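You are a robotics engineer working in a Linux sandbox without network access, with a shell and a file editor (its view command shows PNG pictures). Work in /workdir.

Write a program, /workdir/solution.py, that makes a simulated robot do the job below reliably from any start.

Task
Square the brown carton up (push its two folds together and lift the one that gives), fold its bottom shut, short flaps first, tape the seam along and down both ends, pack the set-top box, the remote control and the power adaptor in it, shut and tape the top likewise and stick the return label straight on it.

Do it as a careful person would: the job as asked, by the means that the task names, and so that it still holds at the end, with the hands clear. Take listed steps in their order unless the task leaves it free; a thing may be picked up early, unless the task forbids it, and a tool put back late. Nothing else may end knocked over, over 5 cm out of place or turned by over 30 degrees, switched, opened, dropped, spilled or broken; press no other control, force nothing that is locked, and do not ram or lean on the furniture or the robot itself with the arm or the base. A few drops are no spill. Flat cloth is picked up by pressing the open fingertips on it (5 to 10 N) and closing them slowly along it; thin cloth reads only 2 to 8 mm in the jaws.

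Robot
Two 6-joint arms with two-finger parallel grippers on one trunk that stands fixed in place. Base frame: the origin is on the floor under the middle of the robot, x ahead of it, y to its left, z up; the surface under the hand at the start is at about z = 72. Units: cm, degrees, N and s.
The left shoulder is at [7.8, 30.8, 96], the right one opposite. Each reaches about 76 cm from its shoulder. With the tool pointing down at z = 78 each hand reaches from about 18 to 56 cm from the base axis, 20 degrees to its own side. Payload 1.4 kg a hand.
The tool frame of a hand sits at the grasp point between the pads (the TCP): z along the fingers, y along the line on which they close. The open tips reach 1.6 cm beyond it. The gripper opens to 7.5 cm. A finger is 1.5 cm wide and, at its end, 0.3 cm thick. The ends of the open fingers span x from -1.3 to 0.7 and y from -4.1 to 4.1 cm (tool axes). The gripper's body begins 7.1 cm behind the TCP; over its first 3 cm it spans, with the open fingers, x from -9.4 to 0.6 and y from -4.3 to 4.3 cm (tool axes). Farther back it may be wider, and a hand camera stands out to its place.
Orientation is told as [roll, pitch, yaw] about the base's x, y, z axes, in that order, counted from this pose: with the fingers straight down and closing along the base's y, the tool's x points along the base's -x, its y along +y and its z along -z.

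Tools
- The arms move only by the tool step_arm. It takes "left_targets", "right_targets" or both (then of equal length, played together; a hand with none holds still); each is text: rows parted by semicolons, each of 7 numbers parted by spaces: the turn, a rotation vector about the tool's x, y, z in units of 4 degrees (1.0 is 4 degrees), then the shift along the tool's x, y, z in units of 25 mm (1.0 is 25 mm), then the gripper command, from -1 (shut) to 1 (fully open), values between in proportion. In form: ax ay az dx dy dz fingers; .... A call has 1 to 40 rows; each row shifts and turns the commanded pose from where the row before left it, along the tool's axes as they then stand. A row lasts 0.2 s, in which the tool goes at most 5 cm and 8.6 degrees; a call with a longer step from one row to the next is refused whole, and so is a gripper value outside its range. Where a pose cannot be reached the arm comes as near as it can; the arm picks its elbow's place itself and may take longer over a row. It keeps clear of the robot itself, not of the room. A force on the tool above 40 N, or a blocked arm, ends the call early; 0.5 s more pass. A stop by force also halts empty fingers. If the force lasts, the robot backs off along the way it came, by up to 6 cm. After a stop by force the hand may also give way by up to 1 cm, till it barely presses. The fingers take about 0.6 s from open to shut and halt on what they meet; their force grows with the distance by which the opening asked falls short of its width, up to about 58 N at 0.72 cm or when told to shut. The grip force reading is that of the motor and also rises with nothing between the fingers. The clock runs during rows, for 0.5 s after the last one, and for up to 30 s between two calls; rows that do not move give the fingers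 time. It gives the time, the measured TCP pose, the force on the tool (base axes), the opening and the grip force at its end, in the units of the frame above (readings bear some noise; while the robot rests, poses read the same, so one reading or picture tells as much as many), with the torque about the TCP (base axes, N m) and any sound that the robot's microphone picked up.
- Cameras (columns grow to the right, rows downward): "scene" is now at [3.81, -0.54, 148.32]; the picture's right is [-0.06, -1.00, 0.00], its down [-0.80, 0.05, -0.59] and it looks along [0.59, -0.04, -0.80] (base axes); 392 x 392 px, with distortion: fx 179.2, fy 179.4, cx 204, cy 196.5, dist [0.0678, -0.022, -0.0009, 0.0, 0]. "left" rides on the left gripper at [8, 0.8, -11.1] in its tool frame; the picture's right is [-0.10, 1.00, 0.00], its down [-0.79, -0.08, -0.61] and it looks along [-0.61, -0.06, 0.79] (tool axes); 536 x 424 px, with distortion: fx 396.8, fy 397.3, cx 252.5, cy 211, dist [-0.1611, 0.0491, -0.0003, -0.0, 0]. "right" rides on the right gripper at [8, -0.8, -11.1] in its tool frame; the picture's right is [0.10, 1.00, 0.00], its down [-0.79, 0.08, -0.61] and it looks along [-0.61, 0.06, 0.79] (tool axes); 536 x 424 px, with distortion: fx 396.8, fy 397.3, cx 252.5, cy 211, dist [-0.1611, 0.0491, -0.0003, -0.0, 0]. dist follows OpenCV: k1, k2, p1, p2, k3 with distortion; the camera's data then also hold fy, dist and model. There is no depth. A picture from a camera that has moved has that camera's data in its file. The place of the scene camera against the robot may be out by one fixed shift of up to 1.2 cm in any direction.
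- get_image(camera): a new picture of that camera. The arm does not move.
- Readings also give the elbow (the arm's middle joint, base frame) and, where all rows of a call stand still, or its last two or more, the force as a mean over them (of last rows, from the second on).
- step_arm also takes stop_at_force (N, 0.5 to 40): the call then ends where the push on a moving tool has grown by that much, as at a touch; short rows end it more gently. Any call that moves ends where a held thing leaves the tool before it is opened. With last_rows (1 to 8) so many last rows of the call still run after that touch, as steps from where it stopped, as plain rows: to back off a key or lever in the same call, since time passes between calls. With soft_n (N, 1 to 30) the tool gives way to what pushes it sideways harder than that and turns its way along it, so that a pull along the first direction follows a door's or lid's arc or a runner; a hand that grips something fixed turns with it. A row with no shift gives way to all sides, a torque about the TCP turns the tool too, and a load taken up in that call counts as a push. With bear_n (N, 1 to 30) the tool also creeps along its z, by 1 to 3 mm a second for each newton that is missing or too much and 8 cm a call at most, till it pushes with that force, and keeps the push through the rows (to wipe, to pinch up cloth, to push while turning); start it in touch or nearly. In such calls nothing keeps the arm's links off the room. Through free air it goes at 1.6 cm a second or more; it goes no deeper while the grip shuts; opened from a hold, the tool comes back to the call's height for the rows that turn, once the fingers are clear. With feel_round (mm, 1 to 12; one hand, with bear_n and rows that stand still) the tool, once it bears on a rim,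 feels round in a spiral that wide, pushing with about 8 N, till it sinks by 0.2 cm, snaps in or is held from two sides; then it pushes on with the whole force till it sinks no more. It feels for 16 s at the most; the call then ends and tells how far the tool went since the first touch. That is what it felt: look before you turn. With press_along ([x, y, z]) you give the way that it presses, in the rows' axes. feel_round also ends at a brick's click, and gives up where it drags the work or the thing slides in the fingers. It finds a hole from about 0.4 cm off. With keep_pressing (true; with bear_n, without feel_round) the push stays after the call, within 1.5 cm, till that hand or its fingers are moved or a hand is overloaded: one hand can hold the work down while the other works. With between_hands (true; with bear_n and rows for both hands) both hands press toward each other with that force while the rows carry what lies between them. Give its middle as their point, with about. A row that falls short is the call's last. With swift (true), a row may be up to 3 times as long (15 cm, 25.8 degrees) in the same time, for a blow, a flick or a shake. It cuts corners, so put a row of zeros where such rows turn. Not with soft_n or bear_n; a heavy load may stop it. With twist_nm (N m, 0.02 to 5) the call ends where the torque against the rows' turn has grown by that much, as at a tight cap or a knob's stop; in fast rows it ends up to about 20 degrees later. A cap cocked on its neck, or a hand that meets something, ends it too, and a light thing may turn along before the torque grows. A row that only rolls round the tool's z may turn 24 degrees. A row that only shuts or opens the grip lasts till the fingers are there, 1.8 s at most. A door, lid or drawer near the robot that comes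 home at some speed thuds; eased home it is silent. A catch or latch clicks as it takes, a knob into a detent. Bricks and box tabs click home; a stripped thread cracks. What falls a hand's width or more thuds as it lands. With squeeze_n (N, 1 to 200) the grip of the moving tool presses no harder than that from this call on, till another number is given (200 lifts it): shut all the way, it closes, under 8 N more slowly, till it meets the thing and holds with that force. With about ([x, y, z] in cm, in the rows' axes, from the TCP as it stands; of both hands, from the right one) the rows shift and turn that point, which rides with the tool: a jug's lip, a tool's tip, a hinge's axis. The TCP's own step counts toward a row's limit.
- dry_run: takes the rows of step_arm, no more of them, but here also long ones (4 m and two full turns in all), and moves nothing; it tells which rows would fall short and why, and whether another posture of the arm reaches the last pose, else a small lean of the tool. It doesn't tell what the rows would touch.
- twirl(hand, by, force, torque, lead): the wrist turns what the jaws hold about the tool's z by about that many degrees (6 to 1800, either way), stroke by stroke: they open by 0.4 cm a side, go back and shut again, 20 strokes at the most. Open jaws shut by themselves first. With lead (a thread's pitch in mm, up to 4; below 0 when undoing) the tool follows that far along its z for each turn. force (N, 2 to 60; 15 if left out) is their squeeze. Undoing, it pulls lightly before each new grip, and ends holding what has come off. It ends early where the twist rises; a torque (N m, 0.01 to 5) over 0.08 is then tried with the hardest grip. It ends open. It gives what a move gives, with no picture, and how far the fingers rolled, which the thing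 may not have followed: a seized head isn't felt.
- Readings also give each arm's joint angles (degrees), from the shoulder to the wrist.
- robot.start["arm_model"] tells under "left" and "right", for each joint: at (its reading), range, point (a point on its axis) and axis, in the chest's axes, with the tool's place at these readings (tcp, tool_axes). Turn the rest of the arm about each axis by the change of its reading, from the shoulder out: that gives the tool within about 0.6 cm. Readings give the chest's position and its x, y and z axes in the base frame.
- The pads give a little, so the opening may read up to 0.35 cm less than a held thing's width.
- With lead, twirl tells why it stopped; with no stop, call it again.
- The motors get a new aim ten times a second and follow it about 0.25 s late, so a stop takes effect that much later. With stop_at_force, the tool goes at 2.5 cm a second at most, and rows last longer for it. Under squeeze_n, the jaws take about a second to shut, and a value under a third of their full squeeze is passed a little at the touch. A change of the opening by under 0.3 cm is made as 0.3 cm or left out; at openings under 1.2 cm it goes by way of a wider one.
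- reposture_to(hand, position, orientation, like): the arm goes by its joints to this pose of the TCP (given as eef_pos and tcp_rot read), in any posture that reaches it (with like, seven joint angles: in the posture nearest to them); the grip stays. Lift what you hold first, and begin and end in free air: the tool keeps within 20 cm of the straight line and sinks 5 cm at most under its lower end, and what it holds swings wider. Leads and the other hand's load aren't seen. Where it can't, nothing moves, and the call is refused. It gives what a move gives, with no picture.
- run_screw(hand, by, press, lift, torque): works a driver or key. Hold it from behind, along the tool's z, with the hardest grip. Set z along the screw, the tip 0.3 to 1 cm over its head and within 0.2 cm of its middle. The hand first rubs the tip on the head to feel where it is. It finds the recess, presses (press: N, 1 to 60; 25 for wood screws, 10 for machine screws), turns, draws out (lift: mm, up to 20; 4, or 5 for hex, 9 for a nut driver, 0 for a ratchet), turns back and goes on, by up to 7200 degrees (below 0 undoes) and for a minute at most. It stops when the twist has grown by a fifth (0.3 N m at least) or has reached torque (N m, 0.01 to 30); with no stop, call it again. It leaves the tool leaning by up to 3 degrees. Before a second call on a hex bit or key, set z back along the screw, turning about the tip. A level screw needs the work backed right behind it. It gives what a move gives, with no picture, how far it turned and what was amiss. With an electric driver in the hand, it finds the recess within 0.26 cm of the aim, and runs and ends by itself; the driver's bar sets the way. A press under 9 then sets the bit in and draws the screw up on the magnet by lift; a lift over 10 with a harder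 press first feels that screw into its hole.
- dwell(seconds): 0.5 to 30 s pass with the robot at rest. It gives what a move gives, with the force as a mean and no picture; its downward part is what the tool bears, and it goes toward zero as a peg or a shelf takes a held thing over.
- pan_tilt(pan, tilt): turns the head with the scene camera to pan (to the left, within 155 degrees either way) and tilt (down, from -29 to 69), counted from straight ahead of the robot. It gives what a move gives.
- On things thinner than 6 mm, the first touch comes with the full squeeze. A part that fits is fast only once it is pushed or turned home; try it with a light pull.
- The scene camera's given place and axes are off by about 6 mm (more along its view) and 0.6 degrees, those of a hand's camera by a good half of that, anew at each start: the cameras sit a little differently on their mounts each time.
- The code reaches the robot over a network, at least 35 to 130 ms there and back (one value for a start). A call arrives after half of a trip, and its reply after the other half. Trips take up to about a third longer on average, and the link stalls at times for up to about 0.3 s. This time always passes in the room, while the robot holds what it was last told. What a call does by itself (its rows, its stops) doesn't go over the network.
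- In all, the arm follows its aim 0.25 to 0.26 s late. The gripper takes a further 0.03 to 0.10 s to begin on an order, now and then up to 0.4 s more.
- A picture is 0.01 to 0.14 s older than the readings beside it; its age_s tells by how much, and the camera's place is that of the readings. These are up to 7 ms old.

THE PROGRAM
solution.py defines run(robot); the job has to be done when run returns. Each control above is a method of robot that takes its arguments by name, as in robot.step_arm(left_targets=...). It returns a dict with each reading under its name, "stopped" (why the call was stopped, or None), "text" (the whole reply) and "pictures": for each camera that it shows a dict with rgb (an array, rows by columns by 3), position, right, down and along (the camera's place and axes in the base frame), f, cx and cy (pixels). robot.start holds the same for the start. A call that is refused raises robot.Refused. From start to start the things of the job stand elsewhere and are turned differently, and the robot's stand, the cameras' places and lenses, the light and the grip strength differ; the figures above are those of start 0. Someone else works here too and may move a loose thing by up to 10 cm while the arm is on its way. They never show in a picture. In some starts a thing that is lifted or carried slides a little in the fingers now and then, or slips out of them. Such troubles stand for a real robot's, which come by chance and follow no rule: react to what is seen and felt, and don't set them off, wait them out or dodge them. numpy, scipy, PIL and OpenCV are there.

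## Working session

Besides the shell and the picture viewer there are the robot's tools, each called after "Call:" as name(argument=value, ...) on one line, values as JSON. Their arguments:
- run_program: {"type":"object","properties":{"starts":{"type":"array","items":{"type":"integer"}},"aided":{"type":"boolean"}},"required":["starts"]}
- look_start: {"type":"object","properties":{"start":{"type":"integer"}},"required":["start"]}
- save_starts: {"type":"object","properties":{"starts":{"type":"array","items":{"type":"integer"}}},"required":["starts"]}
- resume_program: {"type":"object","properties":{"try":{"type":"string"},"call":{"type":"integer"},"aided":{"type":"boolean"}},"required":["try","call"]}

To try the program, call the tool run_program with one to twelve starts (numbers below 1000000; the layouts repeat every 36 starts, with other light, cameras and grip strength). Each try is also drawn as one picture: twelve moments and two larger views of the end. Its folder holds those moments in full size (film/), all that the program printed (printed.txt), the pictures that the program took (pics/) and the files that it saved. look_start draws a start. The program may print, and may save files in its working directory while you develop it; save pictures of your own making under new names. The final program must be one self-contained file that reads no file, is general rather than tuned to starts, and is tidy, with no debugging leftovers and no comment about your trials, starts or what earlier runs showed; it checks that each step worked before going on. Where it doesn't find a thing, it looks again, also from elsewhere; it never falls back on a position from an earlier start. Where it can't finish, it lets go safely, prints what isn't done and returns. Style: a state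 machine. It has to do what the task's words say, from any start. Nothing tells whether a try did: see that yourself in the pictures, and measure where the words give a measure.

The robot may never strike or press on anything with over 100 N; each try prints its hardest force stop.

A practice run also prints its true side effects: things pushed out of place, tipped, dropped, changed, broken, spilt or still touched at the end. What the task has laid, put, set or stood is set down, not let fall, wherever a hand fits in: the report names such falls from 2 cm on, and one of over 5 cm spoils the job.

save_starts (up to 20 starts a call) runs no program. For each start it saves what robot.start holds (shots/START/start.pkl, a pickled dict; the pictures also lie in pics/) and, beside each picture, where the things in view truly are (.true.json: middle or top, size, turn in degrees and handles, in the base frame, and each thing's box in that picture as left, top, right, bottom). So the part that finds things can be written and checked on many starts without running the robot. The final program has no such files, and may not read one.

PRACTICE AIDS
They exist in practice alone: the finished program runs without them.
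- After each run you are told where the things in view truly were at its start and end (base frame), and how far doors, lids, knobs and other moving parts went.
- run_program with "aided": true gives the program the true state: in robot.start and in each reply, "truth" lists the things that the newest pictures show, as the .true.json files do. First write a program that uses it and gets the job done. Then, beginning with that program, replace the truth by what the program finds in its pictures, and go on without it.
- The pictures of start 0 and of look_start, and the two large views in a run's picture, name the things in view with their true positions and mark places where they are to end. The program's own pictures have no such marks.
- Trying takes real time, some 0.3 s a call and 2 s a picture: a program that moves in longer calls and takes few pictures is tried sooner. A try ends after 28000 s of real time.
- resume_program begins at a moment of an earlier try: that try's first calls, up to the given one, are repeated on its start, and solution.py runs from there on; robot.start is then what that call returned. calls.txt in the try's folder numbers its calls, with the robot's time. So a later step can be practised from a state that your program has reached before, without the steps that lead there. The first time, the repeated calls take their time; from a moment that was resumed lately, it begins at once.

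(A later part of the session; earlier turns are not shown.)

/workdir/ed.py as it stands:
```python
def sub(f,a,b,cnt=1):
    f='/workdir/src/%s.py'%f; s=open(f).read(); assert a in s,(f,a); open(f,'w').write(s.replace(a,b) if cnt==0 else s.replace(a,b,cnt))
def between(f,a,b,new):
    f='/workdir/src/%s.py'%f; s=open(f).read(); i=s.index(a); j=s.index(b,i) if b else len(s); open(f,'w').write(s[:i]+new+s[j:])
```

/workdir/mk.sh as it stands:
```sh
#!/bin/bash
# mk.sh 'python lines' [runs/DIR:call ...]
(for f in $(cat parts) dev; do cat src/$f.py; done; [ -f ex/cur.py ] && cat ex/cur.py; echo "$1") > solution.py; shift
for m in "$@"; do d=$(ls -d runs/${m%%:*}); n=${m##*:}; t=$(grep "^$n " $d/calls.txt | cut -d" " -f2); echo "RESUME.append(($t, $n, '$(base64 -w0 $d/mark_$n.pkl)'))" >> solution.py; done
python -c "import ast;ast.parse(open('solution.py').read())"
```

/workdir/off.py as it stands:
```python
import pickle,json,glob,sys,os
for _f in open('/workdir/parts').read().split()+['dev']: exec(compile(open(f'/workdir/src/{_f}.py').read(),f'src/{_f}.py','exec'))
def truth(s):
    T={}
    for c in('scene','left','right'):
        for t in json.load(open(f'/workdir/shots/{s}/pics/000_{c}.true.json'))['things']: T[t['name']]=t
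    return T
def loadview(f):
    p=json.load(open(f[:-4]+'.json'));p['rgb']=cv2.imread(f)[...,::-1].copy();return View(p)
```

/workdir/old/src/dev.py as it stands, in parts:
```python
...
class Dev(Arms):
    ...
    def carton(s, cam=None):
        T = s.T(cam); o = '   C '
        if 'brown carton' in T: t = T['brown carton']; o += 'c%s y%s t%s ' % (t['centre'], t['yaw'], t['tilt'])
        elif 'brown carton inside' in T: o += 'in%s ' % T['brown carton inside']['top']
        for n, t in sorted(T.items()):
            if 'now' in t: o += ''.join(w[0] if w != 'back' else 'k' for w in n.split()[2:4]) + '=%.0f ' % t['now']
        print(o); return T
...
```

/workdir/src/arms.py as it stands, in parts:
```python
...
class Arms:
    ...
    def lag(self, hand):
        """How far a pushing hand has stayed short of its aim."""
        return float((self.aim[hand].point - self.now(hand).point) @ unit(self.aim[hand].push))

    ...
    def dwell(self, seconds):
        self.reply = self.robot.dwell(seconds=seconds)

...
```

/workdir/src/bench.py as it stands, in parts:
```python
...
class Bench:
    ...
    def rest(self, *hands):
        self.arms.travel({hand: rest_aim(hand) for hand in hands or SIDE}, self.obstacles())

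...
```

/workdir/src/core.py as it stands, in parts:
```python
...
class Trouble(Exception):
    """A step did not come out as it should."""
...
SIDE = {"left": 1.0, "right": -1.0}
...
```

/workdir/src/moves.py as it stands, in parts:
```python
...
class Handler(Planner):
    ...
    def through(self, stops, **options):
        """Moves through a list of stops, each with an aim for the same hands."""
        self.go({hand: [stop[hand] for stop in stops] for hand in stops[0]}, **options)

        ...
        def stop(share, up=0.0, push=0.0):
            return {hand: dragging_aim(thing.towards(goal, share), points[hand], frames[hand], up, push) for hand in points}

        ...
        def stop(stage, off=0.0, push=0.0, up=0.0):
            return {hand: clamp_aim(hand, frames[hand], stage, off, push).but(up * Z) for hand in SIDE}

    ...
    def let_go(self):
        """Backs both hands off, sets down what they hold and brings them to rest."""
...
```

```bash
cd /workdir && cat src/moves.py src/job.py
```

```text
# ---------------------------------------------------------------- handling things

class Handler(Planner):
    """The moves that the steps are made of."""

    def go(self, ways, **options):
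        if not self.arms.move(ways, **options):
            raise Trouble("an arm was stopped")

    def through(self, stops, **options):
        """Moves through a list of stops, each with an aim for the same hands."""
        self.go({hand: [stop[hand] for stop in stops] for hand in stops[0]}, **options)

    def holding(self, hand):
        return hand in self.held and abs(self.arms.opening(hand) - self.held[hand][0].width) < 0.8

    def pick(self, thing, grasp):
        arms, hand, gap = self.arms, grasp.hand, min(WIDEST, thing.width + 3)
        self.rest(OTHER[hand])
        self.come_to(thing, {hand: grasp.hover(thing, gap)})
        self.go({hand: grasp.aim(thing, gap).but(3.2 * Z)}, speed=2)
        arms.settle(hand)
        self.go({hand: grasp.aim(thing, gap)}, speed=1)
        arms.settle(hand, tries=1)
        arms.grip(hand, 0)
        self.held[hand] = (thing, grasp)
        if not self.holding(hand):
            raise Trouble(f"the {thing.name} was missed")
        arms.load[hand] = grasp.load(thing)
        self.go({hand: grasp.hover(thing, 0)}, speed=1.5)
        self.check_hold(hand)

    def check_hold(self, hand):
        if not self.holding(hand):
            raise Trouble(f"the {self.held[hand][0].name} has slipped out")

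    def release(self, hand, place, gap):
        """Opens the hand on a thing that has come to stand at a place."""
        thing, _ = self.held.pop(hand)
        vars(thing).update(vars(place))
        self.arms.load[hand] = Load()
        self.arms.grip(hand, gap)

    def put(self, hand, place):
        arms, (thing, grasp) = self.arms, self.held[hand]
        arms.travel({hand: grasp.hover(place, 0)}, self.obstacles())
        self.check_hold(hand)
        self.go({hand: grasp.aim(place, 0).but(2 * Z)}, speed=2)
        arms.settle(hand)
        self.go({hand: grasp.aim(place, 0).but(-0.3 * Z)}, speed=0.6)
        self.release(hand, place, min(WIDEST, thing.width + 3))
        self.go({hand: grasp.hover(place, None)}, speed=2)

    def direct_grasp(self, thing, wanted):
        grasp, spare = best_of(wanted, lambda grasp: [self.grasp_room(grasp, thing, thing)], 1.0)
        return grasp if spare > 0.15 else None

    def relay(self, thing, wanted, ideal):
        """Sets a thing where one of the wanted grasps can take it, or draws it nearer if no hand can pinch it."""
        plan = self.plan_relay(thing, wanted, ideal)
        if plan is not None:
            self.pick(thing, plan[0])
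            self.put(plan[0].hand, plan[1])
        elif isinstance(thing, Item):
            self.draw_near(thing)
        else:
            raise Trouble(f"the {thing.name} is out of reach")

    def take(self, thing, wanted, ideal):
        """Takes a thing with one of the wanted grasps, after moving it to where that can be done; tells the hand."""
        for _ in range(4):
            grasp = self.direct_grasp(thing, wanted)
            if grasp is not None:
                self.pick(thing, grasp)
                return grasp.hand
            self.relay(thing, wanted, ideal)
        raise Trouble(f"the {thing.name} cannot be taken")

    def drag(self, thing, goal, points, push):
        """Slides a thing over the table under the fingertips."""
        frames, spare = self.plan_drag(thing, goal, points)
        if spare < -0.3:
            raise Trouble(f"the {thing.name} is out of reach")

        def stop(share, up=0.0, push=0.0):
            return {hand: dragging_aim(thing.towards(goal, share), points[hand], frames[hand], up, push) for hand in points}

        self.come_to(thing, stop(0, 5))
        self.through([stop(0, 1), stop(0, 0, push)], speed=1, hold=1)
        self.through([stop(share, 0, push) for share in np.linspace(0.2, 1, 5)], speed=1, hold=2)
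        self.through([stop(1), stop(1, 5)], speed=1.5)
        vars(thing).update(at=goal.at, yaw=goal.yaw)

    def draw_near(self, item):
        """Drags an item to the nearest place where a hand can pinch it."""
        grasps = [Grasp(hand, point, R) for point, R in item.holds() for hand in SIDE if abs(R[2, 1]) < 0.05]

        def spares(option):
            place, hand = option
            yield 0.5 + min(self.space(item, item.towards(place, share)) + 2 * (share < 0.3) for share in np.linspace(0.1, 1, 10))
            yield max(self.grasp_room(grasp, item, place) for grasp in grasps)
            yield self.plan_drag(item, place, {hand: 0 * X})[1]

        places = self.places(item, np.arange(26, 66, 3), np.arange(-60, 28, 3), [item.yaw], lambda place: norm(place.at - item.at), 2)
        (place, hand), _ = best_of(((place, hand) for place in places if norm(place.at - item.at) > 3 for hand in SIDE), spares, 1.0)
        self.rest(OTHER[hand])
        self.drag(item, place, {hand: 0.5 * item.R.T @ unit(item.at - place.at)}, 4)
        self.locate(item, self.views(hand))

    def lead(self, goal):
        """Holds the carton between the fingertips by its end walls and leads it to a goal."""
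        arms, carton = self.arms, self.carton
        frames, spare = self.plan_clamp(carton, goal)
        if spare < -0.8:
            raise Trouble("the carton is out of reach")

        def stop(stage, off=0.0, push=0.0, up=0.0):
            return {hand: clamp_aim(hand, frames[hand], stage, off, push).but(up * Z) for hand in SIDE}

        self.come_to(carton, stop(Stage(carton, goal, 0), 3.5, up=5))
        way, push = stages(carton, goal), 6 if carton.taped else 4
        self.go(stop(way[0], 2), speed=2)
        arms.settle(*SIDE)
        self.through([stop(way[0]), stop(way[0], push=push)], speed=0.7, hold=2)
        if abs(norm(arms.now("left").tip - arms.now("right").tip) - Carton.LENGTH) > 1.6:
            raise Trouble("the carton is not between the fingers")
        self.through([stop(stage, push=push) for stage in way[1:]], speed=1.5, spin=4, hold=2)
        self.through([stop(way[-1]), stop(way[-1], 3), stop(way[-1], 3.5, up=5)], speed=1.5)
        before = carton.but(at=goal.at, yaw=goal.yaw)
        self.rest()
        self.look_round([goal, before] if goal.tumbles != before.tumbles else [goal])

    def make_ready(self, yaws, spare):
        """Slides the carton to a place where the next step has room, unless it stands at one."""
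        now = spare(self.carton)
        if now < 0.4:
            goal, then = self.plan_station(self.carton, yaws, spare)
            if then > now + 0.2:
                self.lead(goal)

    def fold(self, flaps, way, rests):
        """Bends two flaps in from outside and holds them till the creases have set."""
        carton = self.carton
        frames, spare = self.plan_folding(carton, flaps)
        if spare < -1:
            raise Trouble("the flaps are out of reach")

        def stop(angle, off=0.0, push=0.0, up=0.0):
            return {hand: flap_aim(carton, k, frames[hand], angle, off, push and push + extra[hand]).but(up * Z) for hand, k in flaps.items()}

        extra = dict.fromkeys(SIDE, 0.0)
        self.come_to(carton, stop(0, 2.5, up=3))
        self.go(stop(0, 1.8), speed=2)
        self.arms.settle(*SIDE)
        self.go(stop(0), speed=1)
        for angle, push in way:
            self.go(stop(angle, push=push), speed=1)
            extra = {hand: float(np.clip(extra[hand] + 2.5 * self.arms.lag(hand), 0, 5)) for hand in SIDE}
        self.arms.dwell(20)
        self.through([stop(angle - 4) for angle, _ in way[:5:-1]] + [stop(75, up=4), stop(0, 2.5, up=3)], speed=1.5)
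        self.rest()
        guesses = []
        for angles in itertools.product((rests, 0), repeat=2):
            guesses.append(carton.but(flaps=carton.flaps.copy()))
            guesses[-1].flaps[list(flaps.values())] = angles
        self.look_round(guesses)
        if (carton.flaps[list(flaps.values())] < rests).any():
            raise Trouble("a flap has stayed open")

    def let_go(self):
        """Backs both hands off, sets down what they hold and brings them to rest."""
        arms = self.arms
        for hand in SIDE:
            arms.resync(hand)
            if hand in self.held and not self.holding(hand):
                del self.held[hand]
                arms.load[hand] = Load()
                arms.grip(hand, WIDEST)
            aim = arms.aim[hand]
            ways = [aim.but(7 * unit(Z - share * aim.R[:, 2])) for share in (1, 0, 5)] + [aim.but(3 * Z), aim]
            arms.move({hand: best_of(ways, lambda way: [room(hand, way, self.obstacles())], 1.0)[0]}, speed=1.5)
        for hand in list(self.held):
            self.put(hand, self.held[hand][0])
        self.rest()


# ---------------------------------------------------------------- the job

class Job(Handler):
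    """Each state does one step, checks it and returns the next state."""

    WORK_YAWS, TAPE_YAWS = (95, 85, 105), (130, 124, 136)

    def survey(self):
        self.rest()
        self.arms.reply = self.arms.robot.pan_tilt(pan=-18, tilt=58)
        views = self.views()
        self.table = Table(views[0])
        for thing in self.things():
            self.locate(thing, views)
        flat = self.eyes.calibrate(self.carton, self.obstacles() + [Block.between((0, -200, 0), (200, 200, TABLE + 8))])
        if flat is None:
            raise Trouble("the cameras do not agree")
        self.carton, views = flat, self.views()
        self.table = Table(views[0])
        for thing in self.things()[1:]:
            self.locate(thing, views)
        self.gun_home, self.taping = None, [Grasp("right", *next(self.gun.holds()))]
        self.parking = vec(self.table.front + 22, self.table.right, 0)
        return self.park_gun

    def park_gun(self):
        """Lays the gun at the table's right end, turned so that it can be taken for taping."""
        self.look_round()
        plan = self.plan_relay(self.gun, self.taping, self.parking)
        if plan is None:
            raise Trouble("the tape gun is out of reach")
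        self.pick(self.gun, plan[0])
        self.gun_home = self.gun_home or self.gun.but()
        self.put("right", plan[1])
        return self.make_room

    def make_room(self):
        """Drags the flat carton to where both hands get at its folds."""
        self.rest()
        self.look_round()
        flat = self.carton

        def cost(place):
            return 0.5 * abs(place.at[0] - 43) + 0.3 * abs(place.at[1] + 21) + 0.3 * abs(place.yaw + 90)

        def spares(place):
            yield 2.5 + min(self.space(flat, flat.towards(place, k / 6)) for k in range(1, 6))
            yield self.plan_squaring(place)[2]

        goal, spare = best_of(self.places(flat, np.arange(37, 56, 3), np.arange(-36, -12, 2), (-90, -82, -98), cost, 1), spares, 1.0)
        if self.plan_squaring(flat)[2] > 0.5 and (goal is None or cost(flat) < cost(goal) + 4):
            return self.square
        if spare < 0:
            self.clear_area(flat.but(at=vec(max(43, self.table.front + 12), self.table.left - 46, 0), yaw=-90))
            return self.make_room
        goal = flat.towards(goal, min(1, 50 / abs(goal.yaw - flat.yaw + 1e-6)))
        pairs = [{"left": -point, "right": point} for point in (11 * X, vec(9, -8, 0), vec(9, 8, 0), -9 * Y, 9 * Y)]
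        self.drag(flat, goal, best_of(pairs, lambda points: [self.plan_drag(flat, goal, points)[1]], 1.0)[0], 6)
        return self.make_room

    def clear_area(self, place):
        """Moves the item that is most in the way of a place for the carton."""
        item = min((item for item in self.items if item.floor == TABLE), key=lambda item: clearance(item.balls(), place.blocks()))
        self.reserved = [Block(block.centre, block.size + 4, block.R) for block in place.blocks()]
        try:
            self.relay(item, [Grasp(hand, *hold) for hold in item.holds() for hand in SIDE], item.at)
        finally:
            self.reserved = []

    def square(self):
        """Pushes the folds together, lifts the one that gives and bends the walls past square, as they spring back."""
        arms, flat = self.arms, self.carton
        pitch, slide, _ = self.plan_squaring(flat)
        along, raised = heading(flat.yaw), dict.fromkeys(SIDE, 0.0)

        def stop(angle, push=0.0, off=0.0, up=0.0):
            return {hand: squaring_aim(hand, flat, pitch[hand], slide, angle, push, raised[hand] + up).but(-SIDE[hand] * off * along)
                    for hand in SIDE}

        self.come_to(flat, stop(0, off=1.2, up=5))
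        along = heading(flat.yaw)
        self.go(stop(0, off=1.0, up=1.5), speed=2)
        arms.settle(*SIDE)
        self.go({hand: aim.but(push=-1.5 * Z) for hand, aim in stop(0, off=1.0, up=-0.3).items()}, speed=0.7, hold=1)
        for hand, aim in stop(0).items():
            raised[hand] = float(np.clip(arms.now(hand).tip[2] - aim.tip[2], -0.8, 0.8)) + 0.15
        self.through([stop(0, off=1.0, up=0.4), stop(0, up=0.2), stop(2, 3)], speed=0.7, hold=1)
        for push in (14, 17, 20, 22, 24):
            self.go(stop(8, push), speed=1, hold=1)
            if arms.now("right").tip[2] > TABLE + raised["right"] + 1.0:
                break
        else:
            raise Trouble("the fold does not give")
        self.through([stop(*row) for row in ((20, 14), (35, 12), (50, 9), (70, 7), (90, 6), (100, 6), (112, 6))], speed=1, hold=1)

        def pressing(angle, push, off=0.0):
            return stop(angle)["right"].but(off * unit(along + Z), push=-push * Z)

        self.go({"right": pressing(114, 7)}, speed=1)
        left = arms.aim["left"]
        self.go({"left": [left.slack(0.7 * Z - 2 * along), left.slack(4 * Z - 6 * along)]}, speed=1.5)
        self.go({"right": [pressing(angle, 6) for angle in (122, 130, 137)]}, speed=1)
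        arms.dwell(15)
        self.go({"right": [pressing(angle, 0, off) for angle, off in ((130, 0), (118, 0.3), (105, 1), (92, 2), (80, 3))]}, speed=1.5)
        squared = Carton(flat.at + (slide - 7.5) * along, flat.yaw + 180).but(known=True)
        self.carton = squared.but()
        self.rest()
        self.look_round([squared, flat])
        if isinstance(self.carton, FlatCarton):
            raise Trouble("the carton has fallen flat again")
        return self.tumble

    def tumble(self):
        """Tips the carton a quarter turn away from the robot."""
        self.look_round()
        carton, after = self.carton, self.carton.tumbles + 1

        def tumble_room(place):
            return self.plan_clamp(place, place.tumbled())[1]

        def next_room(place):
            return tumble_room(place) if after == 2 else self.packing_room(place) if after == 3 else self.plan_folding(place, SHORT_FLAPS)[1]

        goal, _ = self.plan_station(carton.tumbled(), self.WORK_YAWS, next_room)
        if goal is None or self.plan_clamp(carton, goal)[1] < 0.2:
            self.make_ready(self.WORK_YAWS, tumble_room)
            goal, _ = self.plan_station(carton.tumbled(), self.WORK_YAWS, next_room)
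        if goal is None:
            raise Trouble("there is no room to turn the carton")
        self.lead(goal)
        if carton.tumbles != after:
            raise Trouble("the carton has not turned over")
        return (self.fold_short, self.tumble, self.pack)[after - 1]

    def fold_short(self):
        self.look_round()
        self.make_ready(self.WORK_YAWS, lambda place: self.plan_folding(place, SHORT_FLAPS)[1])
        self.fold(SHORT_FLAPS, SHORT_FOLD, 87)
        return self.fold_long

    def fold_long(self):
        self.look_round()
        self.make_ready(self.TAPE_YAWS, lambda place: min(self.plan_taping(place)[2], self.plan_folding(place, LONG_FLAPS)[1]))
        self.fold(LONG_FLAPS, LONG_FOLD, 53)
        return self.tape

    def tape(self):
        """Runs the gun up one end wall, along the seam and down the other, while the left hand holds the flaps down."""
        arms, carton = self.arms, self.carton
        self.look_round()
        self.make_ready(self.TAPE_YAWS, lambda place: self.plan_taping(place)[2])
        self.take(self.gun, self.taping, self.parking)
        straddle, steady, _ = self.plan_taping(carton)
        arms.travel({"right": roller_aim(carton, -17, 3, -10)}, self.obstacles())
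        self.come_to(carton, {"left": straddle_aim(carton, straddle, 7.5)})
        self.check_hold("right")
        self.go({"left": straddle_aim(carton, straddle, 6), "right": roller_aim(carton, *TAPE_START[0])}, speed=1.5)
        arms.settle(*SIDE)
        self.go({"left": [straddle_aim(carton, straddle, up, push) for up, push in ((3.7, 2), (2.2, 7), (0.7, 12), (0.5, 15))]}, speed=1)
        arms.heard = ""
        self.go({"right": [roller_aim(carton, *row) for row in TAPE_START[1:]]}, speed=0.7)
        left = arms.aim["left"]
        self.go({"left": [left.slack(), left.slack(3 * Z + 2 * carton.along)]}, speed=1)
        self.go({"left": [left.slack(5 * Z + 3 * carton.along + 6 * carton.away, 0), steady_aim(carton, steady, 3)]})
        arms.settle("left")
        self.go({"left": steady_aim(carton, steady, 0, 10)}, speed=1)
        self.go({"right": [roller_aim(carton, *row) for row in TAPE_END + TAPE_CUT]}, speed=0.7)
        self.go({"left": [steady_aim(carton, steady, 0), steady_aim(carton, steady, 4).but(2 * carton.away)]}, speed=1)
        cut = "snap" in arms.heard
        self.check_hold("right")
        self.put("right", self.gun)
        self.rest()
        self.look_round([carton.but(flaps=np.full(4, 90.0)), carton.but()])
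        if not cut or carton.flaps.min() < 90:
            raise Trouble("the tape does not hold the flaps")
        return self.tumble if carton.tumbles == 1 else self.return_gun

    def packing_room(self, place):
        return min(self.packing_grasps(self.items[0], place)[1] + 0.3, self.plan_folding(place, SHORT_FLAPS)[1])

    def pack(self):
        """Lowers the next item into the carton."""
        arms, carton = self.arms, self.carton
        item = next((item for item in self.items if item.floor == TABLE), None)
        if item is None:
            return self.fold_short
        self.rest()
        self.look_round()
        self.locate(item, self.views())
        self.make_ready(self.WORK_YAWS, self.packing_room)
        hand = self.take(item, self.packing_grasps(item, carton)[0], vec(38, 2, 0))
        grasp = self.held[hand][1]
        place, lean, _ = self.plan_packing(item, grasp, carton)
        self.come_to(carton, {hand: packing_way(grasp, place, carton, lean)[0]})
        self.check_hold(hand)
        place, lean, _ = self.plan_packing(item, grasp, carton)
        way = packing_way(grasp, place, carton, lean)
        for aim in way[:-1]:
            self.go({hand: aim}, speed=1.5)
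            arms.settle(hand, tries=1)
        self.go({hand: way[-1].but(-0.3 * Z)}, speed=0.6)
        self.release(hand, place, item.width + 0.9)
        self.go({hand: packing_way(grasp, place, carton, lean, item.width + 0.9)[-2::-1]}, speed=1.5)
        return self.pack

    def return_gun(self):
        self.look_round()
        home = self.gun_home
        wanted = [grasp for grasp in (Grasp("right", *hold) for hold in self.gun.holds()) if self.grasp_room(grasp, self.gun, home) > 0.2]
        self.put(self.take(self.gun, wanted, self.parking), home)
        return self.label

    def label(self):
        self.rest()
        return None

    def step(self, state):
        try:
            return state()
        except Trouble as trouble:
            print(f"{state.__name__}: {trouble}")
            self.let_go()
            return state

    def run(self, state):
        visits = {}
        while state is not None and visits.get(state, 0) < 7:
            visits[state] = visits.get(state, 0) + 1
            state = self.step(state)


def run(robot):
    job = Job(robot)
    job.run(job.survey)
```

```bash
cd /workdir && cat src/dev.py && cat fake.py && cat t_dry.py && cat crop.py
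```

```text
import pickle, base64, time, io, zlib
np.set_printoptions(precision=2, suppress=True, linewidth=200)
def f1(v): return ' '.join('%.1f' % x for x in np.ravel(v))
def to_rpy(R): return Rotation.from_matrix(R @ DOWN).as_euler("xyz", degrees=True)
def frame(T):
    g = lambda n: T.get('brown carton ' + n if n else 'brown carton')
    u = next(vec(*g(n)['axis']) * s for n, s in (('back bottom flap', 1), ('front bottom flap', -1), ('back top flap', -1), ('front top flap', 1)) if g(n))
    v = next(-vec(*g(n)['axis']) for n in ('left wall', 'back wall', 'right wall') if g(n))
    u = unit(u); v = unit(v - (v @ u) * u); w = np.cross(u, v)
    cs = [vec(*g(n)['centre']) + o for n, o in (('left wall', 10.85 * u), ('right wall', -10.85 * u)) if g(n)] or [vec(*g(n)['centre']) + o for n, o in (('back wall', -7.6 * w), ('', 7.6 * w)) if g(n)]
    return np.mean(cs, 0), u, v, w
class Spy:
    def __init__(s, robot, n=0): s._r, s.n, s.start, s.T, s.log = robot, n, robot.start, {}, []
    def __getattr__(s, k):
        f = getattr(s._r, k)
        def g(*a, **kw):
            s.n += 1; r = f(*a, **kw)
            if r.get('truth'): s.T = {t['name']: t for t in r['truth']}; s.log.append((s.n, s.T))
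            if r.get('stopped'): print('STOP', s.n, r['stopped'])
            for l in r.get('text', '').split('\n'):
                if 'out of reach' in l or 'heard' in l: print('  #%d' % s.n, l[:90])
            s.last = r
            return r
        return g
class Plain(pickle.Pickler):
    def reducer_override(s, o):
        if isinstance(o, Spy): return str, ('ROBOT',)
        if type(o).__module__ == Aim.__module__ and not isinstance(o, type) and hasattr(o, '__dict__') and not callable(o): return dict, ({'__cls': type(o).__name__, '__d': o.__dict__},)
        return NotImplemented
def revive(o, robot, seen=None):
    seen = {} if seen is None else seen
    if isinstance(o, str) and o == 'ROBOT': return robot
    if isinstance(o, dict):
        if '__cls' in o:
            if id(o) not in seen:
                seen[id(o)] = x = object.__new__(globals()[o['__cls']]); x.__dict__.update(revive(o['__d'], robot, seen))
                if isinstance(x, Block): x.__init__(x.centre, x.size, x.R)
            return seen[id(o)]
        return {k: revive(v, robot, seen) for k, v in o.items()}
    if isinstance(o, (list, tuple)): return type(o)(revive(v, robot, seen) for v in o)
    return o
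RESUME = []
STOP_AT = None; TRACE = SLOW = ()
class Dev(Job):
    def say(s, *a): print(*a, flush=True)
    def true_carton(s):
        T = s.arms.robot.T
        try: c, u, v, w = frame(T)
        except Exception: return '?'
        g = lambda n: T.get('brown carton ' + n, {}).get('now')
        sk = g('left wall') or g('right wall') or 180 - (g('back wall') or 180)
        if isinstance(s.carton, FlatCarton):
            if 'brown carton inside' not in T: return 'flat? w%.0f' % sk
            t = T['brown carton inside']; return 'flat e[%s %.1f] w%.0f' % (f1((s.carton.at - vec(*t['top']) - 4.2 * heading(t['yaw'] + 90) - 7.5 * heading(t['yaw']) - s.gauge)[:2]), s.carton.yaw - t['yaw'], sk)
        end = 'bottom' if s.carton.tumbles < 2 else 'top'
        fl = ','.join('-' if g(f'{n} {end} flap') is None else '%.0f' % g(f'{n} {end} flap') for n in ('left', 'right', 'front', 'back'))
        return 'T%d @%.0f,%.0f,%.0f e[%s %.1f] w%.0f/%.0f f%s' % (s.carton.tumbles, *s.carton.at[:2], s.carton.yaw, f1(s.carton.centre - c - s.gauge), wrap(s.carton.yaw - bearing(u), 180), sk, 90 + s.carton.skew, fl)
    def go(s, ways, **o):
        try: super().go(ways, **o)
        finally:
            if s.name in TRACE:
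                last = {h: w[-1] if isinstance(w, list) else w for h, w in ways.items()}
                s.say(s.arms.robot.n, ' | '.join('%s z%.1f d[%s] P[%s] F[%s] r%.0f' % (h[0], s.arms.now(h).tip[2], f1(s.arms.now(h).p + s.arms.now(h).R @ a.at - a.point), ' '.join('%.0f' % x for x in a.push), ' '.join('%.0f' % x for x in s.arms.reply[h + '_force']), norm(rotvec(s.arms.now(h).R @ a.R.T))) for h, a in last.items()))
    def through(s, stops, **o):
        if s.name in SLOW:
            for x in stops: s.go(x, **{k: v for k, v in o.items() if k != 'hold'}); s.arms.robot.get_image(camera='scene'); s.say('   ', s.tilt())
        else: super().through(stops, **o)
    def tilt(s):
        try: c, u, v, w = frame(s.arms.robot.T); return 'c[%s] v[%s] %s' % (f1(c + s.gauge), f1(v), s.true_carton().split(' w')[1])
        except Exception: return '?'
    def step(s, state):
        s.name = name = state.__name__; n = s.arms.robot.n
        b = io.BytesIO(); Plain(b).dump((s, name)); open('mark_%d.pkl' % n, 'wb').write(zlib.compress(b.getvalue()))
        s.count[name] = s.count.get(name, 0) + 1
        if any(x in (name, (name, s.count[name])) for x in (STOP_AT if isinstance(STOP_AT, list) else [STOP_AT])): return None
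        try: return super().step(state)
        finally:
            if name == 'survey' and 'brown carton inside' in s.arms.robot.T:
                t = s.arms.robot.T['brown carton inside']; s.gauge = level(s.carton.at - vec(*t['top']) - 4.2 * heading(t['yaw'] + 90) - 7.5 * heading(t['yaw'])); s.say('gauge', f1(s.gauge[:2]))
            elif s.arms.robot.T: s.say('%d %s:' % (n, name), s.true_carton())
            else: s.say('%d %s' % (n, name), end='; ')
def run(robot):
    spy = Spy(robot)
    for t, n, blob in RESUME:
        if abs(robot.start['t'] - t) < 0.3 or len(RESUME) == 1:
            spy.n = n; job, name = revive(pickle.loads(zlib.decompress(base64.b64decode(blob))), spy); job.arms.reply = robot.start; job.count = {}
            return job.run(getattr(job, name))
    job = Dev(spy); job.gauge = np.zeros(3); job.count = {}
    job.run(job.survey)
from off import *
class Fake:
    """ideal arms; pictures replayed from a run folder"""
    class Refused(Exception): pass
    def __init__(s, start, folder=None):
        s.start = pickle.load(open(f'/workdir/shots/{start}/start.pkl', 'rb')); s.r = dict(s.start); s.r['stopped'] = None; s.r['text'] = ''; s.t = 0
        s.pics = sorted(glob.glob(f'{folder}/pics/*.png'))[3:] if folder else []
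        s.pose = {h: (vec(*s.r[h + '_eef_pos']), Rotation.from_euler('xyz', s.r[h + '_tcp_rot'], degrees=True).as_matrix() @ DOWN) for h in SIDE}; s.width = {h: 0 for h in SIDE}
    def step_arm(s, left_targets=None, right_targets=None, **k):
        for h, t in (('left', left_targets), ('right', right_targets)):
            if not t: continue
            p, R = s.pose[h]
            for row in t.split(';'):
                v = vec(*map(float, row.split())); p = p + R @ v[3:6] * 2.5; R = R @ from_rotvec(v[:3] * 4)
            s.pose[h] = p, R; s.r[h + '_eef_pos'] = list(p); s.r[h + '_tcp_rot'] = list(to_rpy(R)); s.r[h + '_opening'] = max(s.width[h], (v[6] + 1) * 3.75)
        s.t += 0.5 + 0.2 * len((left_targets or right_targets).split(';')); s.r['t'] = s.t
        return dict(s.r)
    def pan_tilt(s, **k): return dict(s.r)
    def dwell(s, seconds): s.t += seconds; return dict(s.r)
    def get_image(s, camera):
        f = s.pics.pop(0); assert camera in f, (camera, f)
        p = json.load(open(f[:-4] + '.json')); p['rgb'] = cv2.imread(f)[..., ::-1].copy()
        return dict(s.r, pictures={camera: p})
def drawn(v, faces, scale=1.0, pts=None, flip=False):
    im = cv2.resize(np.clip(v.rgb[..., ::-1] * 150 * (.5 + .5 * v.open[..., None]), 0, 255).astype(np.uint8), None, fx=scale, fy=scale, interpolation=cv2.INTER_CUBIC if scale > 1 else cv2.INTER_AREA)
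    for q in v.project(faces): cv2.polylines(im, [np.round(((np.clip(q, -2000, 2000) + .5) * scale - .5) * 16).astype(np.int32)], True, (0, 255, 255), 1, cv2.LINE_AA, 4)
    return im[::-1, ::-1].copy() if flip else im
def sheetpng(ims, cols, out='/workdir/v/a.png'):
    H = max(i.shape[0] for i in ims); W = max(i.shape[1] for i in ims); ims = [cv2.copyMakeBorder(i, 0, H - i.shape[0], 0, W - i.shape[1], 0) for i in ims]
    while len(ims) % cols: ims.append(ims[0] * 0)
    cv2.imwrite(out, np.vstack([np.hstack(ims[i:i + cols]) for i in range(0, len(ims), cols)]))
def world(s, C=None):
    d = pickle.load(open('/workdir/layouts.pkl', 'rb'))[s]; b = (C or Planner)(Fake(s)); tb = b.table = object.__new__(Table)
    tb.front, tb.left = d['front'], d['left']; tb.back, tb.right = tb.front + 68, tb.left - 87
    tb.leaflet = Block.between((d['lx'], d['ly'] - 46, TABLE), (120, d['ly'], 104))
    b.carton = FlatCarton(*d['flat']); b.gun = Gun(*d['blue tape gun']); b.feeder = Feeder(d['return label'][0], d['return label'][1] + 90)
    b.items = [C(*d[C.name]) for C in (SetTopBox, Remote, Adaptor)]
    for t in b.things(): t.known = True
    return b
def loadmark(run, n):
    f = glob.glob(f'/workdir/runs/{run}/mark_{n}.pkl')[0]
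    return revive(pickle.loads(zlib.decompress(open(f, 'rb').read())), Fake(0))[0]
def runview(job, f, rest=True):
    """a picture of a run as the program saw it (arms at rest masked)"""
    cam = f.split('_')[-1][:-4]; v = loadview(f); E = job.eyes
    v.at, v.R = E.place(cam, E.told(cam, v), E.fix[cam], job.arms.offset.get(cam))
    if cam == 'scene' and rest: v = v.without(sum((arm_parts(h, rest_aim(h)) for h in SIDE), []), .9)
    v.balance(E.colour[cam]); return v
from fake import *
def _cmd(s,h,a): s.last_q[h]=solve_arm(h,a.p,a.R)[0]; return a.p,a.R
Arms.command=_cmd
class Dry(Job):
    def views(s,*h): return []
    def look_round(s,guesses=None): s.spot(s.carton,[],guesses)
    def spot(s,thing,views,guesses=None,within=0):
        if guesses: g=guesses[0]; thing.__class__,thing.__dict__=type(g),dict(vars(g),known=True)
        return True
    def holding(s,h): return h in s.held
    def go(s,ways,**o):
        s.arms.heard='snap'
        for h,w in ways.items():
            for a in (w if isinstance(w,list) else [w]):
                if margin(h,a)<0: s.o+=' !%s%.0f'%(h[0],margin(h,a))
        super().go(ways,**o)
    def pick(s,t,g): s.o+=' %s%.0f/%.1f'%(g.hand[0].upper(),math.degrees(math.acos(-g.R[2,2])),s.grasp_room(g,t,t)); super().pick(t,g)
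    def put(s,h,p): s.o+='>%.0f,%.0f'%tuple(p.at[:2])*isinstance(p,Item); super().put(h,p)
    def drag(s,t,g,*a): s.o+=' drag%.0f'%t.way_from(g); super().drag(t,g,*a)
    def lead(s,g): s.o+=" %s%.0f,%.0f,%.0f/%.1f"%("st"[g.tumbles-s.carton.tumbles],*g.at[:2],g.yaw,s.plan_clamp(s.carton,g)[1]); super().lead(g)
    def fold(s,f,*a): s.o+=' f%.1f'%s.plan_folding(s.carton,f)[1]; super().fold(f,*a)
    def tape(s): s.o+=' T%.1f'%s.plan_taping(s.carton)[2]; return super().tape()
    def release(s,h,p,g):
        if p.floor>TABLE: s.o+=' P%.1f'%s.plan_packing(*s.held[h],s.carton)[2]
        super().release(h,p,g)
for k in map(int,sys.argv[1:]):
    b=world(k,Dry); b.o=''; t0=time.time()
    if k==8: b.gun.at[1]=-57
    b.gun_home,b.taping=None,[Grasp("right",*next(b.gun.holds()))]; b.parking=vec(b.table.front+22,b.table.right+6,0); b.rest()
    st=b.park_gun
    try:
        for n in range(25):
            if st: st=st(); b.o+=' |'
    except Trouble as e: b.o+=' TROUBLE %s %s'%(st.__name__,e)
    print(k,b.o,'%.0fs %.0fs'%(time.time()-t0,b.arms.robot.t),flush=True)
import sys,cv2,numpy as np,glob,os,json
from off import *
# crop.py cols size x y z half files...: scene crops round a point, hand pictures whole
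cols,S=int(sys.argv[1]),int(sys.argv[2]);c=vec(*map(float,sys.argv[3:6]));half=int(sys.argv[6]);ims=[]
for f in sys.argv[7:]:
    im=cv2.imread(f);b=os.path.basename(f)
    if 'scene' in b:
        u,v=loadview(f).project(c).astype(int);im=cv2.copyMakeBorder(im,half,half,half,half,0)[v:v+2*half,u:u+2*half];im=cv2.resize(im,(S,S),interpolation=cv2.INTER_CUBIC)
    else:
        im=cv2.resize(im[::-1,::-1],(S,int(S*424/536)),interpolation=cv2.INTER_AREA);im=cv2.copyMakeBorder(im,0,S-im.shape[0],0,0,0)
    im=(255*(im/255.)**0.8).astype(np.uint8);cv2.putText(im,b[:-4],(4,14),0,0.5,(0,255,255),1);ims.append(im)
while len(ims)%cols: ims.append(ims[0]*0)
cv2.imwrite('v/a.png',np.vstack([np.hstack(ims[i:i+cols]) for i in range(0,len(ims),cols)]))
```

```bash
cd /workdir && python - <<'E'
from ed import *
between('moves','        self.arms.dwell(20)\n','    def let_go(self):','''        self.arms.dwell(20)
        reached = all(self.arms.lag(hand) < 1.5 for hand in SIDE)
        self.through([stop(angle - 4) for angle, _ in way[:5:-1]] + [stop(75, up=4), stop(0, 2.5, up=3)], speed=1.5)
        if not reached:
            raise Trouble("a flap has not gone down")
        carton.flaps = carton.flaps.copy()
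        carton.flaps[list(flaps.values())] = rests
        self.rest()

''')
E
./mk.sh "STOP_AT=[('fold_short',2),('fold_long',2),('tape',2),('tumble',1)]; TRACE=('tape','fold_long'); SLOW=()" 056_start14:109
```

```text
(no output)
```

Call:
resume_program(try="056_start14", call=109, aided=true)

```text
start 14: the program ran to its end; ended at 367 s after 78 calls; force stops 0; side effects: none; picture: runs/058_start14/film.png
truly, at the start (base frame, cm): brown carton middle [41.0, -13.4, 72.2], turned -88.0 degrees; set-top box middle [30.5, 11.8, 73.4], turned 117.0 degrees; brown carton inside top [36.8, -13.5, 79.8], turned -88.0 degrees; remote control middle [44.9, 20.1, 73.0], turned 17.0 degrees; power adaptor middle [47.5, 6.9, 73.5], turned 150.0 degrees; return label middle [62.3, 10.9, 79.5], turned -73.0 degrees; brown carton front bottom flap middle [32.3, -13.7, 72.2], turned to 0.0 degrees (shut 90.0, open 0.0); brown carton left bottom flap middle [32.6, -10.2, 72.8], turned to 0.0 degrees (shut 90.0, open 0.0); brown carton left wall middle [40.8, -9.9, 72.8], turned to 2.0 degrees (shut 90.0, open 0.0); brown carton back bottom flap middle [32.9, -28.7, 73.1], turned to 0.0 degrees (shut 90.0, open 0.0); brown carton back wall middle [41.6, -28.4, 73.1], turned to 178.0 degrees (shut 90.0, open 0.0); brown carton front top flap middle [49.6, -13.0, 72.2], turned to 0.0 degrees (shut 90.0, open 0.0); brown carton left top flap middle [49.1, -9.5, 72.8], turned to 0.0 degrees (shut 90.0, open 0.0); brown carton back top flap middle [50.2, -28.0, 73.1], turned to 0.0 degrees (shut 90.0, open 0.0); blue tape gun middle [51.7, -46.1, 74.9], turned -2.0 degrees; label feeder middle [65.4, 11.8, 75.7], turned -73.0 degrees
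truly, at the end (base frame, cm): brown carton middle [40.0, -20.5, 84.4], turned -48.0 degrees; set-top box middle [30.5, 11.8, 73.4], turned 117.0 degrees; brown carton inside top [45.7, -15.4, 88.6], turned -48.0 degrees; remote control middle [44.9, 20.1, 73.0], turned 17.0 degrees; power adaptor middle [47.5, 6.9, 73.5], turned 150.0 degrees; return label middle [62.3, 10.9, 79.5], turned -73.0 degrees; blue tape gun middle [33.6, -51.9, 74.9], turned 28.0 degrees; brown carton front bottom flap middle [42.8, -18.0, 89.2], turned to 90.3 degrees (shut 90.0, open 0.0); brown carton front top flap middle [40.0, -20.5, 75.8], turned to 1.0 degrees (shut 90.0, open 0.0); brown carton right bottom flap middle [50.9, -21.0, 88.8], turned to 90.0 degrees (shut 90.0, open 0.0); brown carton right wall middle [53.4, -24.0, 84.4], turned to 87.7 degrees (shut 90.0, open 0.0); brown carton left bottom flap middle [40.9, -10.2, 88.8], turned to 90.0 degrees (shut 90.0, open 0.0)
truly, parts that move: brown carton front bottom flap turns from 90 (shut) to 0 (open) degrees: 0 at the start, 0 to 90.3 on the way, 90.3 at the end; brown carton left bottom flap turns from 90 (shut) to 0 (open) degrees: 0 at the start, 0 to 144.1 on the way, 90 at the end; brown carton left wall turns from 90 (shut) to 0 (open) degrees: 2 at the start, 2 to 89.7 on the way, 87.7 at the end; brown carton back bottom flap turns from 90 (shut) to 0 (open) degrees: 0 at the start, 0 to 90.3 on the way, 90.3 at the end; brown carton back wall turns from 90 (shut) to 0 (open) degrees: 178 at the start, 90.3 to 178 on the way, 92.3 at the end; brown carton front top flap turns from 90 (shut) to 0 (open) degrees: 0 at the start, 0 to 1.5 on the way, 1 at the end; brown carton left top flap turns from 90 (shut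) to 0 (open) degrees: 0 at the start, 0 to 1.1 on the way, 1.1 at the end; brown carton back top flap turns from 90 (shut) to 0 (open) degrees: 0 at the start, -0.4 to 1.1 on the way, 1.1 at the end
1 3] r1
120 l z85.9 d[0.2 -0.0 0.5] P[0 -4 -0] F[-4 9 0] r0 | r z85.7 d[0.1 -0.1 0.3] P[-0 4 0] F[2 -6 -2] r1
121 l z86.0 d[0.4 -0.1 0.6] P[3 -3 -0] F[0 2 1] r1 | r z85.7 d[0.4 -0.5 0.3] P[-3 3 0] F[-4 -1 0] r2
122 l z91.1 d[0.3 -0.2 0.7] P[0 -0 -0] F[-1 1 -3] r1 | r z90.3 d[-0.3 -0.0 -0.1] P[-0 0 0] F[-2 1 -2] r1
131 l z94.8 d[0.2 0.2 -0.3] P[-0 -0 -0] F[7 -3 2] r1 | r z95.2 d[0.0 0.0 0.1] P[0 0 -0] F[-1 -0 2] r0
135 l z95.7 d[-0.1 -0.1 0.6] P[-0 -0 -0] F[4 -2 1] r1 | r z95.1 d[-0.1 0.0 -0.1] P[0 0 -0] F[-6 2 -2] r1
136 l z95.7 d[-0.8 -0.8 0.5] P[-3 -3 -0] F[12 -5 2] r2 | r z95.1 d[0.5 -0.0 -0.0] P[3 3 -0] F[-6 -2 -2] r1
137 l z95.5 d[-1.1 -0.9 0.3] P[-5 -4 -2] F[12 -2 4] r2 | r z95.0 d[0.5 -0.0 -0.1] P[5 4 -2] F[-8 -3 1] r1
138 l z95.1 d[-1.2 -0.8 -0.1] P[-6 -5 -3] F[9 -0 3] r2 | r z94.7 d[0.4 -0.1 -0.3] P[6 5 -3] F[-5 -6 1] r1
139 l z94.1 d[-1.4 -0.8 -0.7] P[-5 -4 -5] F[11 -2 4] r3 | r z94.1 d[0.2 -0.2 -0.6] P[5 4 -5] F[-12 -4 1] r1
140 l z93.0 d[-1.1 -0.5 -0.8] P[-4 -3 -6] F[8 -1 4] r2 | r z93.1 d[0.1 -0.2 -0.6] P[4 3 -6] F[-5 -4 4] r1
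141 l z91.6 d[-1.0 -0.3 -0.7] P[-3 -2 -7] F[7 -3 6] r2 | r z91.5 d[0.2 -0.1 -0.7] P[3 2 -7] F[1 -2 7] r1
142 l z90.3 d[-0.9 -0.2 -0.7] P[-1 -1 -8] F[2 -0 7] r1 | r z89.9 d[0.1 -0.1 -0.9] P[1 1 -8] F[-0 -0 6] r1
143 l z89.5 d[-0.7 -0.0 -0.5] P[-0 -0 -9] F[2 -0 11] r2 | r z89.1 d[0.1 -0.2 -0.7] P[0 0 -9] F[2 -0 11] r2
145 l z98.9 d[-0.3 -0.3 0.7] P[-0 -0 -0] F[-11 7 -4] r1 | r z98.3 d[-0.0 -0.1 0.1] P[0 0 -0] F[3 1 0] r0
109 fold_long: ?
154 r z76.5 d[0.3 -0.1 0.3] P[0 0 0] F[-2 2 2] r1
156 r z72.9 d[0.0 -0.1 -0.0] P[0 0 0] F[1 -0 3] r0
158 r z80.1 d[0.0 0.0 0.1] P[0 0 0] F[0 -0 -7] r0
164 l z95.3 d[-0.0 -0.2 0.0] P[-0 -0 -0] F[-0 -1 3] r1 | r z103.8 d[0.5 0.6 1.2] P[-0 0 0] F[7 -3 -2] r2
168 l z89.3 d[-0.9 0.4 -0.4] P[-0 -0 -15] F[-1 0 20] r2
  #169 heard: rip, rip, rip, rip, rip, rip
169 r z109.6 d[0.2 -0.7 -0.2] P[-0 0 -6] F[4 -1 3] r1
170 l z92.9 d[-0.0 -0.2 0.1] P[0 0 0] F[2 -3 -0] r1
171 l z92.7 d[-0.1 -0.0 0.0] P[-0 -0 -0] F[-10 4 -2] r1
172 l z89.5 d[-0.6 0.7 -0.2] P[-0 -0 -10] F[7 -2 12] r2
  #173 heard: rip, rip, rip
  #174 heard: rip, rip
174 r z112.1 d[-0.1 -0.2 0.7] P[-0 0 0] F[0 0 -8] r2
175 l z93.6 d[-0.1 0.0 -0.1] P[-0 -0 -0] F[-9 4 -2] r1
  #176 heard: snap
177 r z74.5 d[-0.7 0.5 -0.4] P[0 0 0] F[0 0 -2] r2
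180 r z73.0 d[0.2 0.1 0.3] P[0 0 0] F[-1 2 0] r0
182 r z80.0 d[0.1 0.1 0.1] P[0 0 0] F[-0 0 -4] r0
tape: the tape does not hold the flaps
146 tape: T1 @45,-16,133 e[-0.4 0.6 0.0 0.6] w88/87 f90,90,90,-
```

View /workdir/runs/058_start14/film.png

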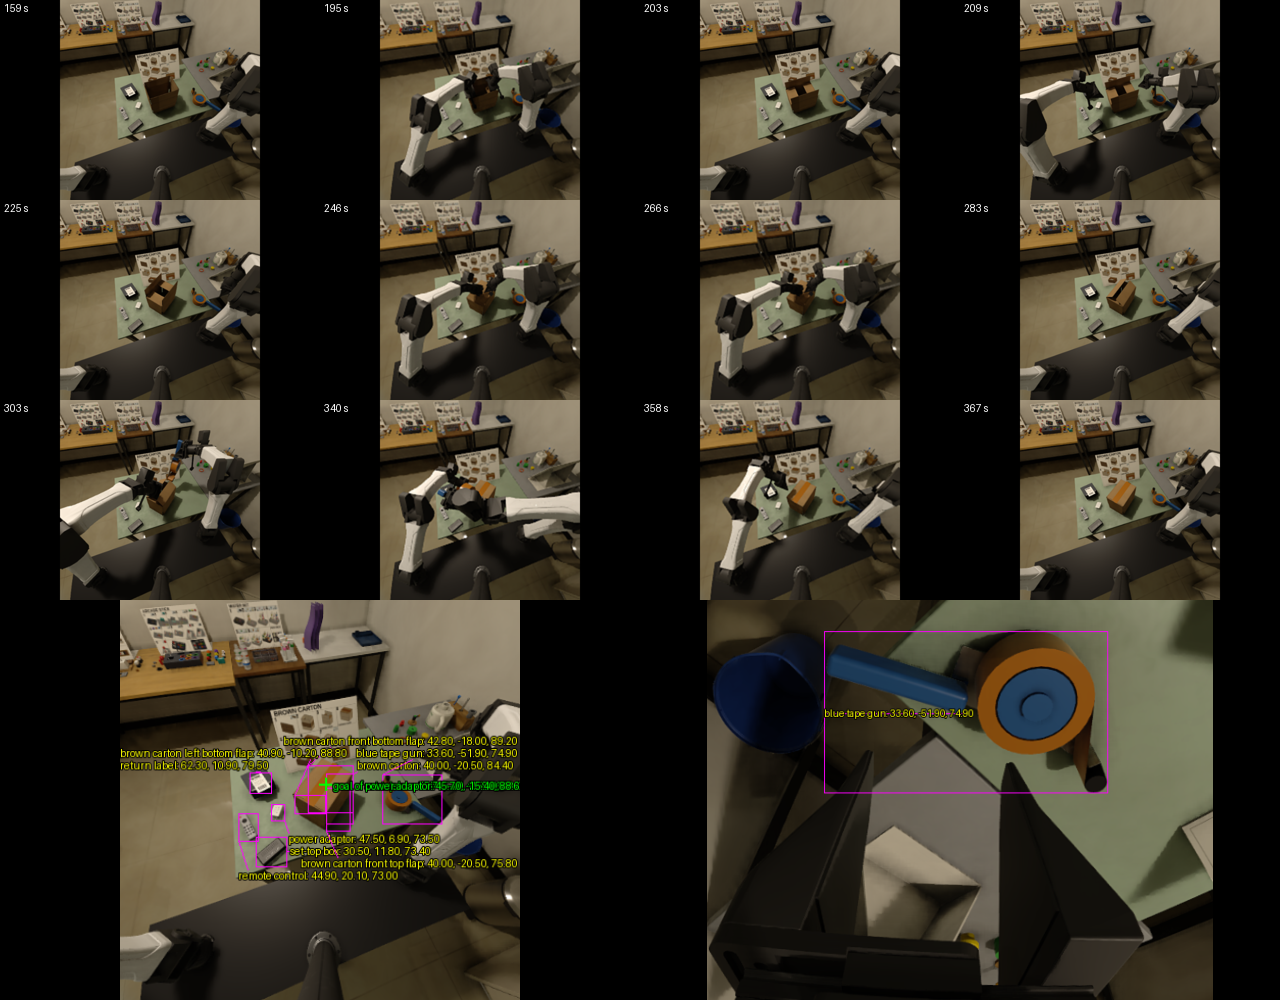

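```bash
cd /workdir && ls runs/058_start14 runs/058_start14/film runs/058_start14/pics | tr '\n' ' '; sed -n '160,190p' runs/058_start14/calls.txt | cut -c1-100; grep -n "def tape" -A45 ex/lib.py | head -80
```

```text
runs/058_start14: calls.txt film film.png mark_109.pkl mark_146.pkl mark_187.pkl pics printed.txt solution.py  runs/058_start14/film: 00_159s.png 01_195s.png 02_203s.png 03_209s.png 04_225s.png 05_246s.png 06_266s.png 07_283s.png 08_303s.png 09_340s.png 10_358s.png 11_367s.png  runs/058_start14/pics: 136_scene.json 136_scene.png 137_scene.json 137_scene.png 140_scene.json 140_scene.png 141_left.json 141_left.png 142_right.json 142_right.png 152_scene.json 152_scene.png 156_scene.json 156_scene.png 157_left.json 157_left.png 158_right.json 158_right.png 177_scene.json 177_scene.png 182_scene.json 182_scene.png 183_right.json 183_right.png 193_scene.json 193_scene.png 194_left.json 194_left.png 218_scene.json 218_scene.png 160 301.8 s step_arm
161 302.6 s step_arm
162 302.7 s get_image
163 302.7 s get_image
164 304.4 s step_arm
165 305.1 s step_arm
166 305.9 s step_arm
167 306.6 s step_arm
168 308.8 s step_arm
169 317.4 s step_arm
170 319.8 s step_arm
171 321.9 s step_arm
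172 323.3 s step_arm
173 331.9 s step_arm
174 339.9 s step_arm
175 342.3 s step_arm
176 351.1 s step_arm
177 352.3 s step_arm
178 353.0 s step_arm
179 353.8 s step_arm
180 355.1 s step_arm
181 356.5 s step_arm
182 357.9 s step_arm
183 363.5 s step_arm
184 363.6 s get_image
185 364.8 s step_arm
186 365.8 s step_arm
187 366.8 s step_arm
```

```bash
cd /workdir && rm -f v/a.png && python crop.py 3 420 45 -15 84 45 runs/058_start14/pics/177_scene.png runs/058_start14/pics/193_scene.png runs/058_start14/pics/194_left.png runs/058_start14/pics/218_scene.png; grep -n "TAPE\|def .*tape" ex/lib.py | head; ls ex
```

```text
c1.py
d1.py
e1.py
e2.py
e3.py
e4.py
e5.py
e6.py
e7.py
e8.py
e9.py
g1.py
g2.py
g3.py
k1.py
k2.py
l1.py
lib.py
t1.py
t2.py
t3.py
t4.py
t5.py
```

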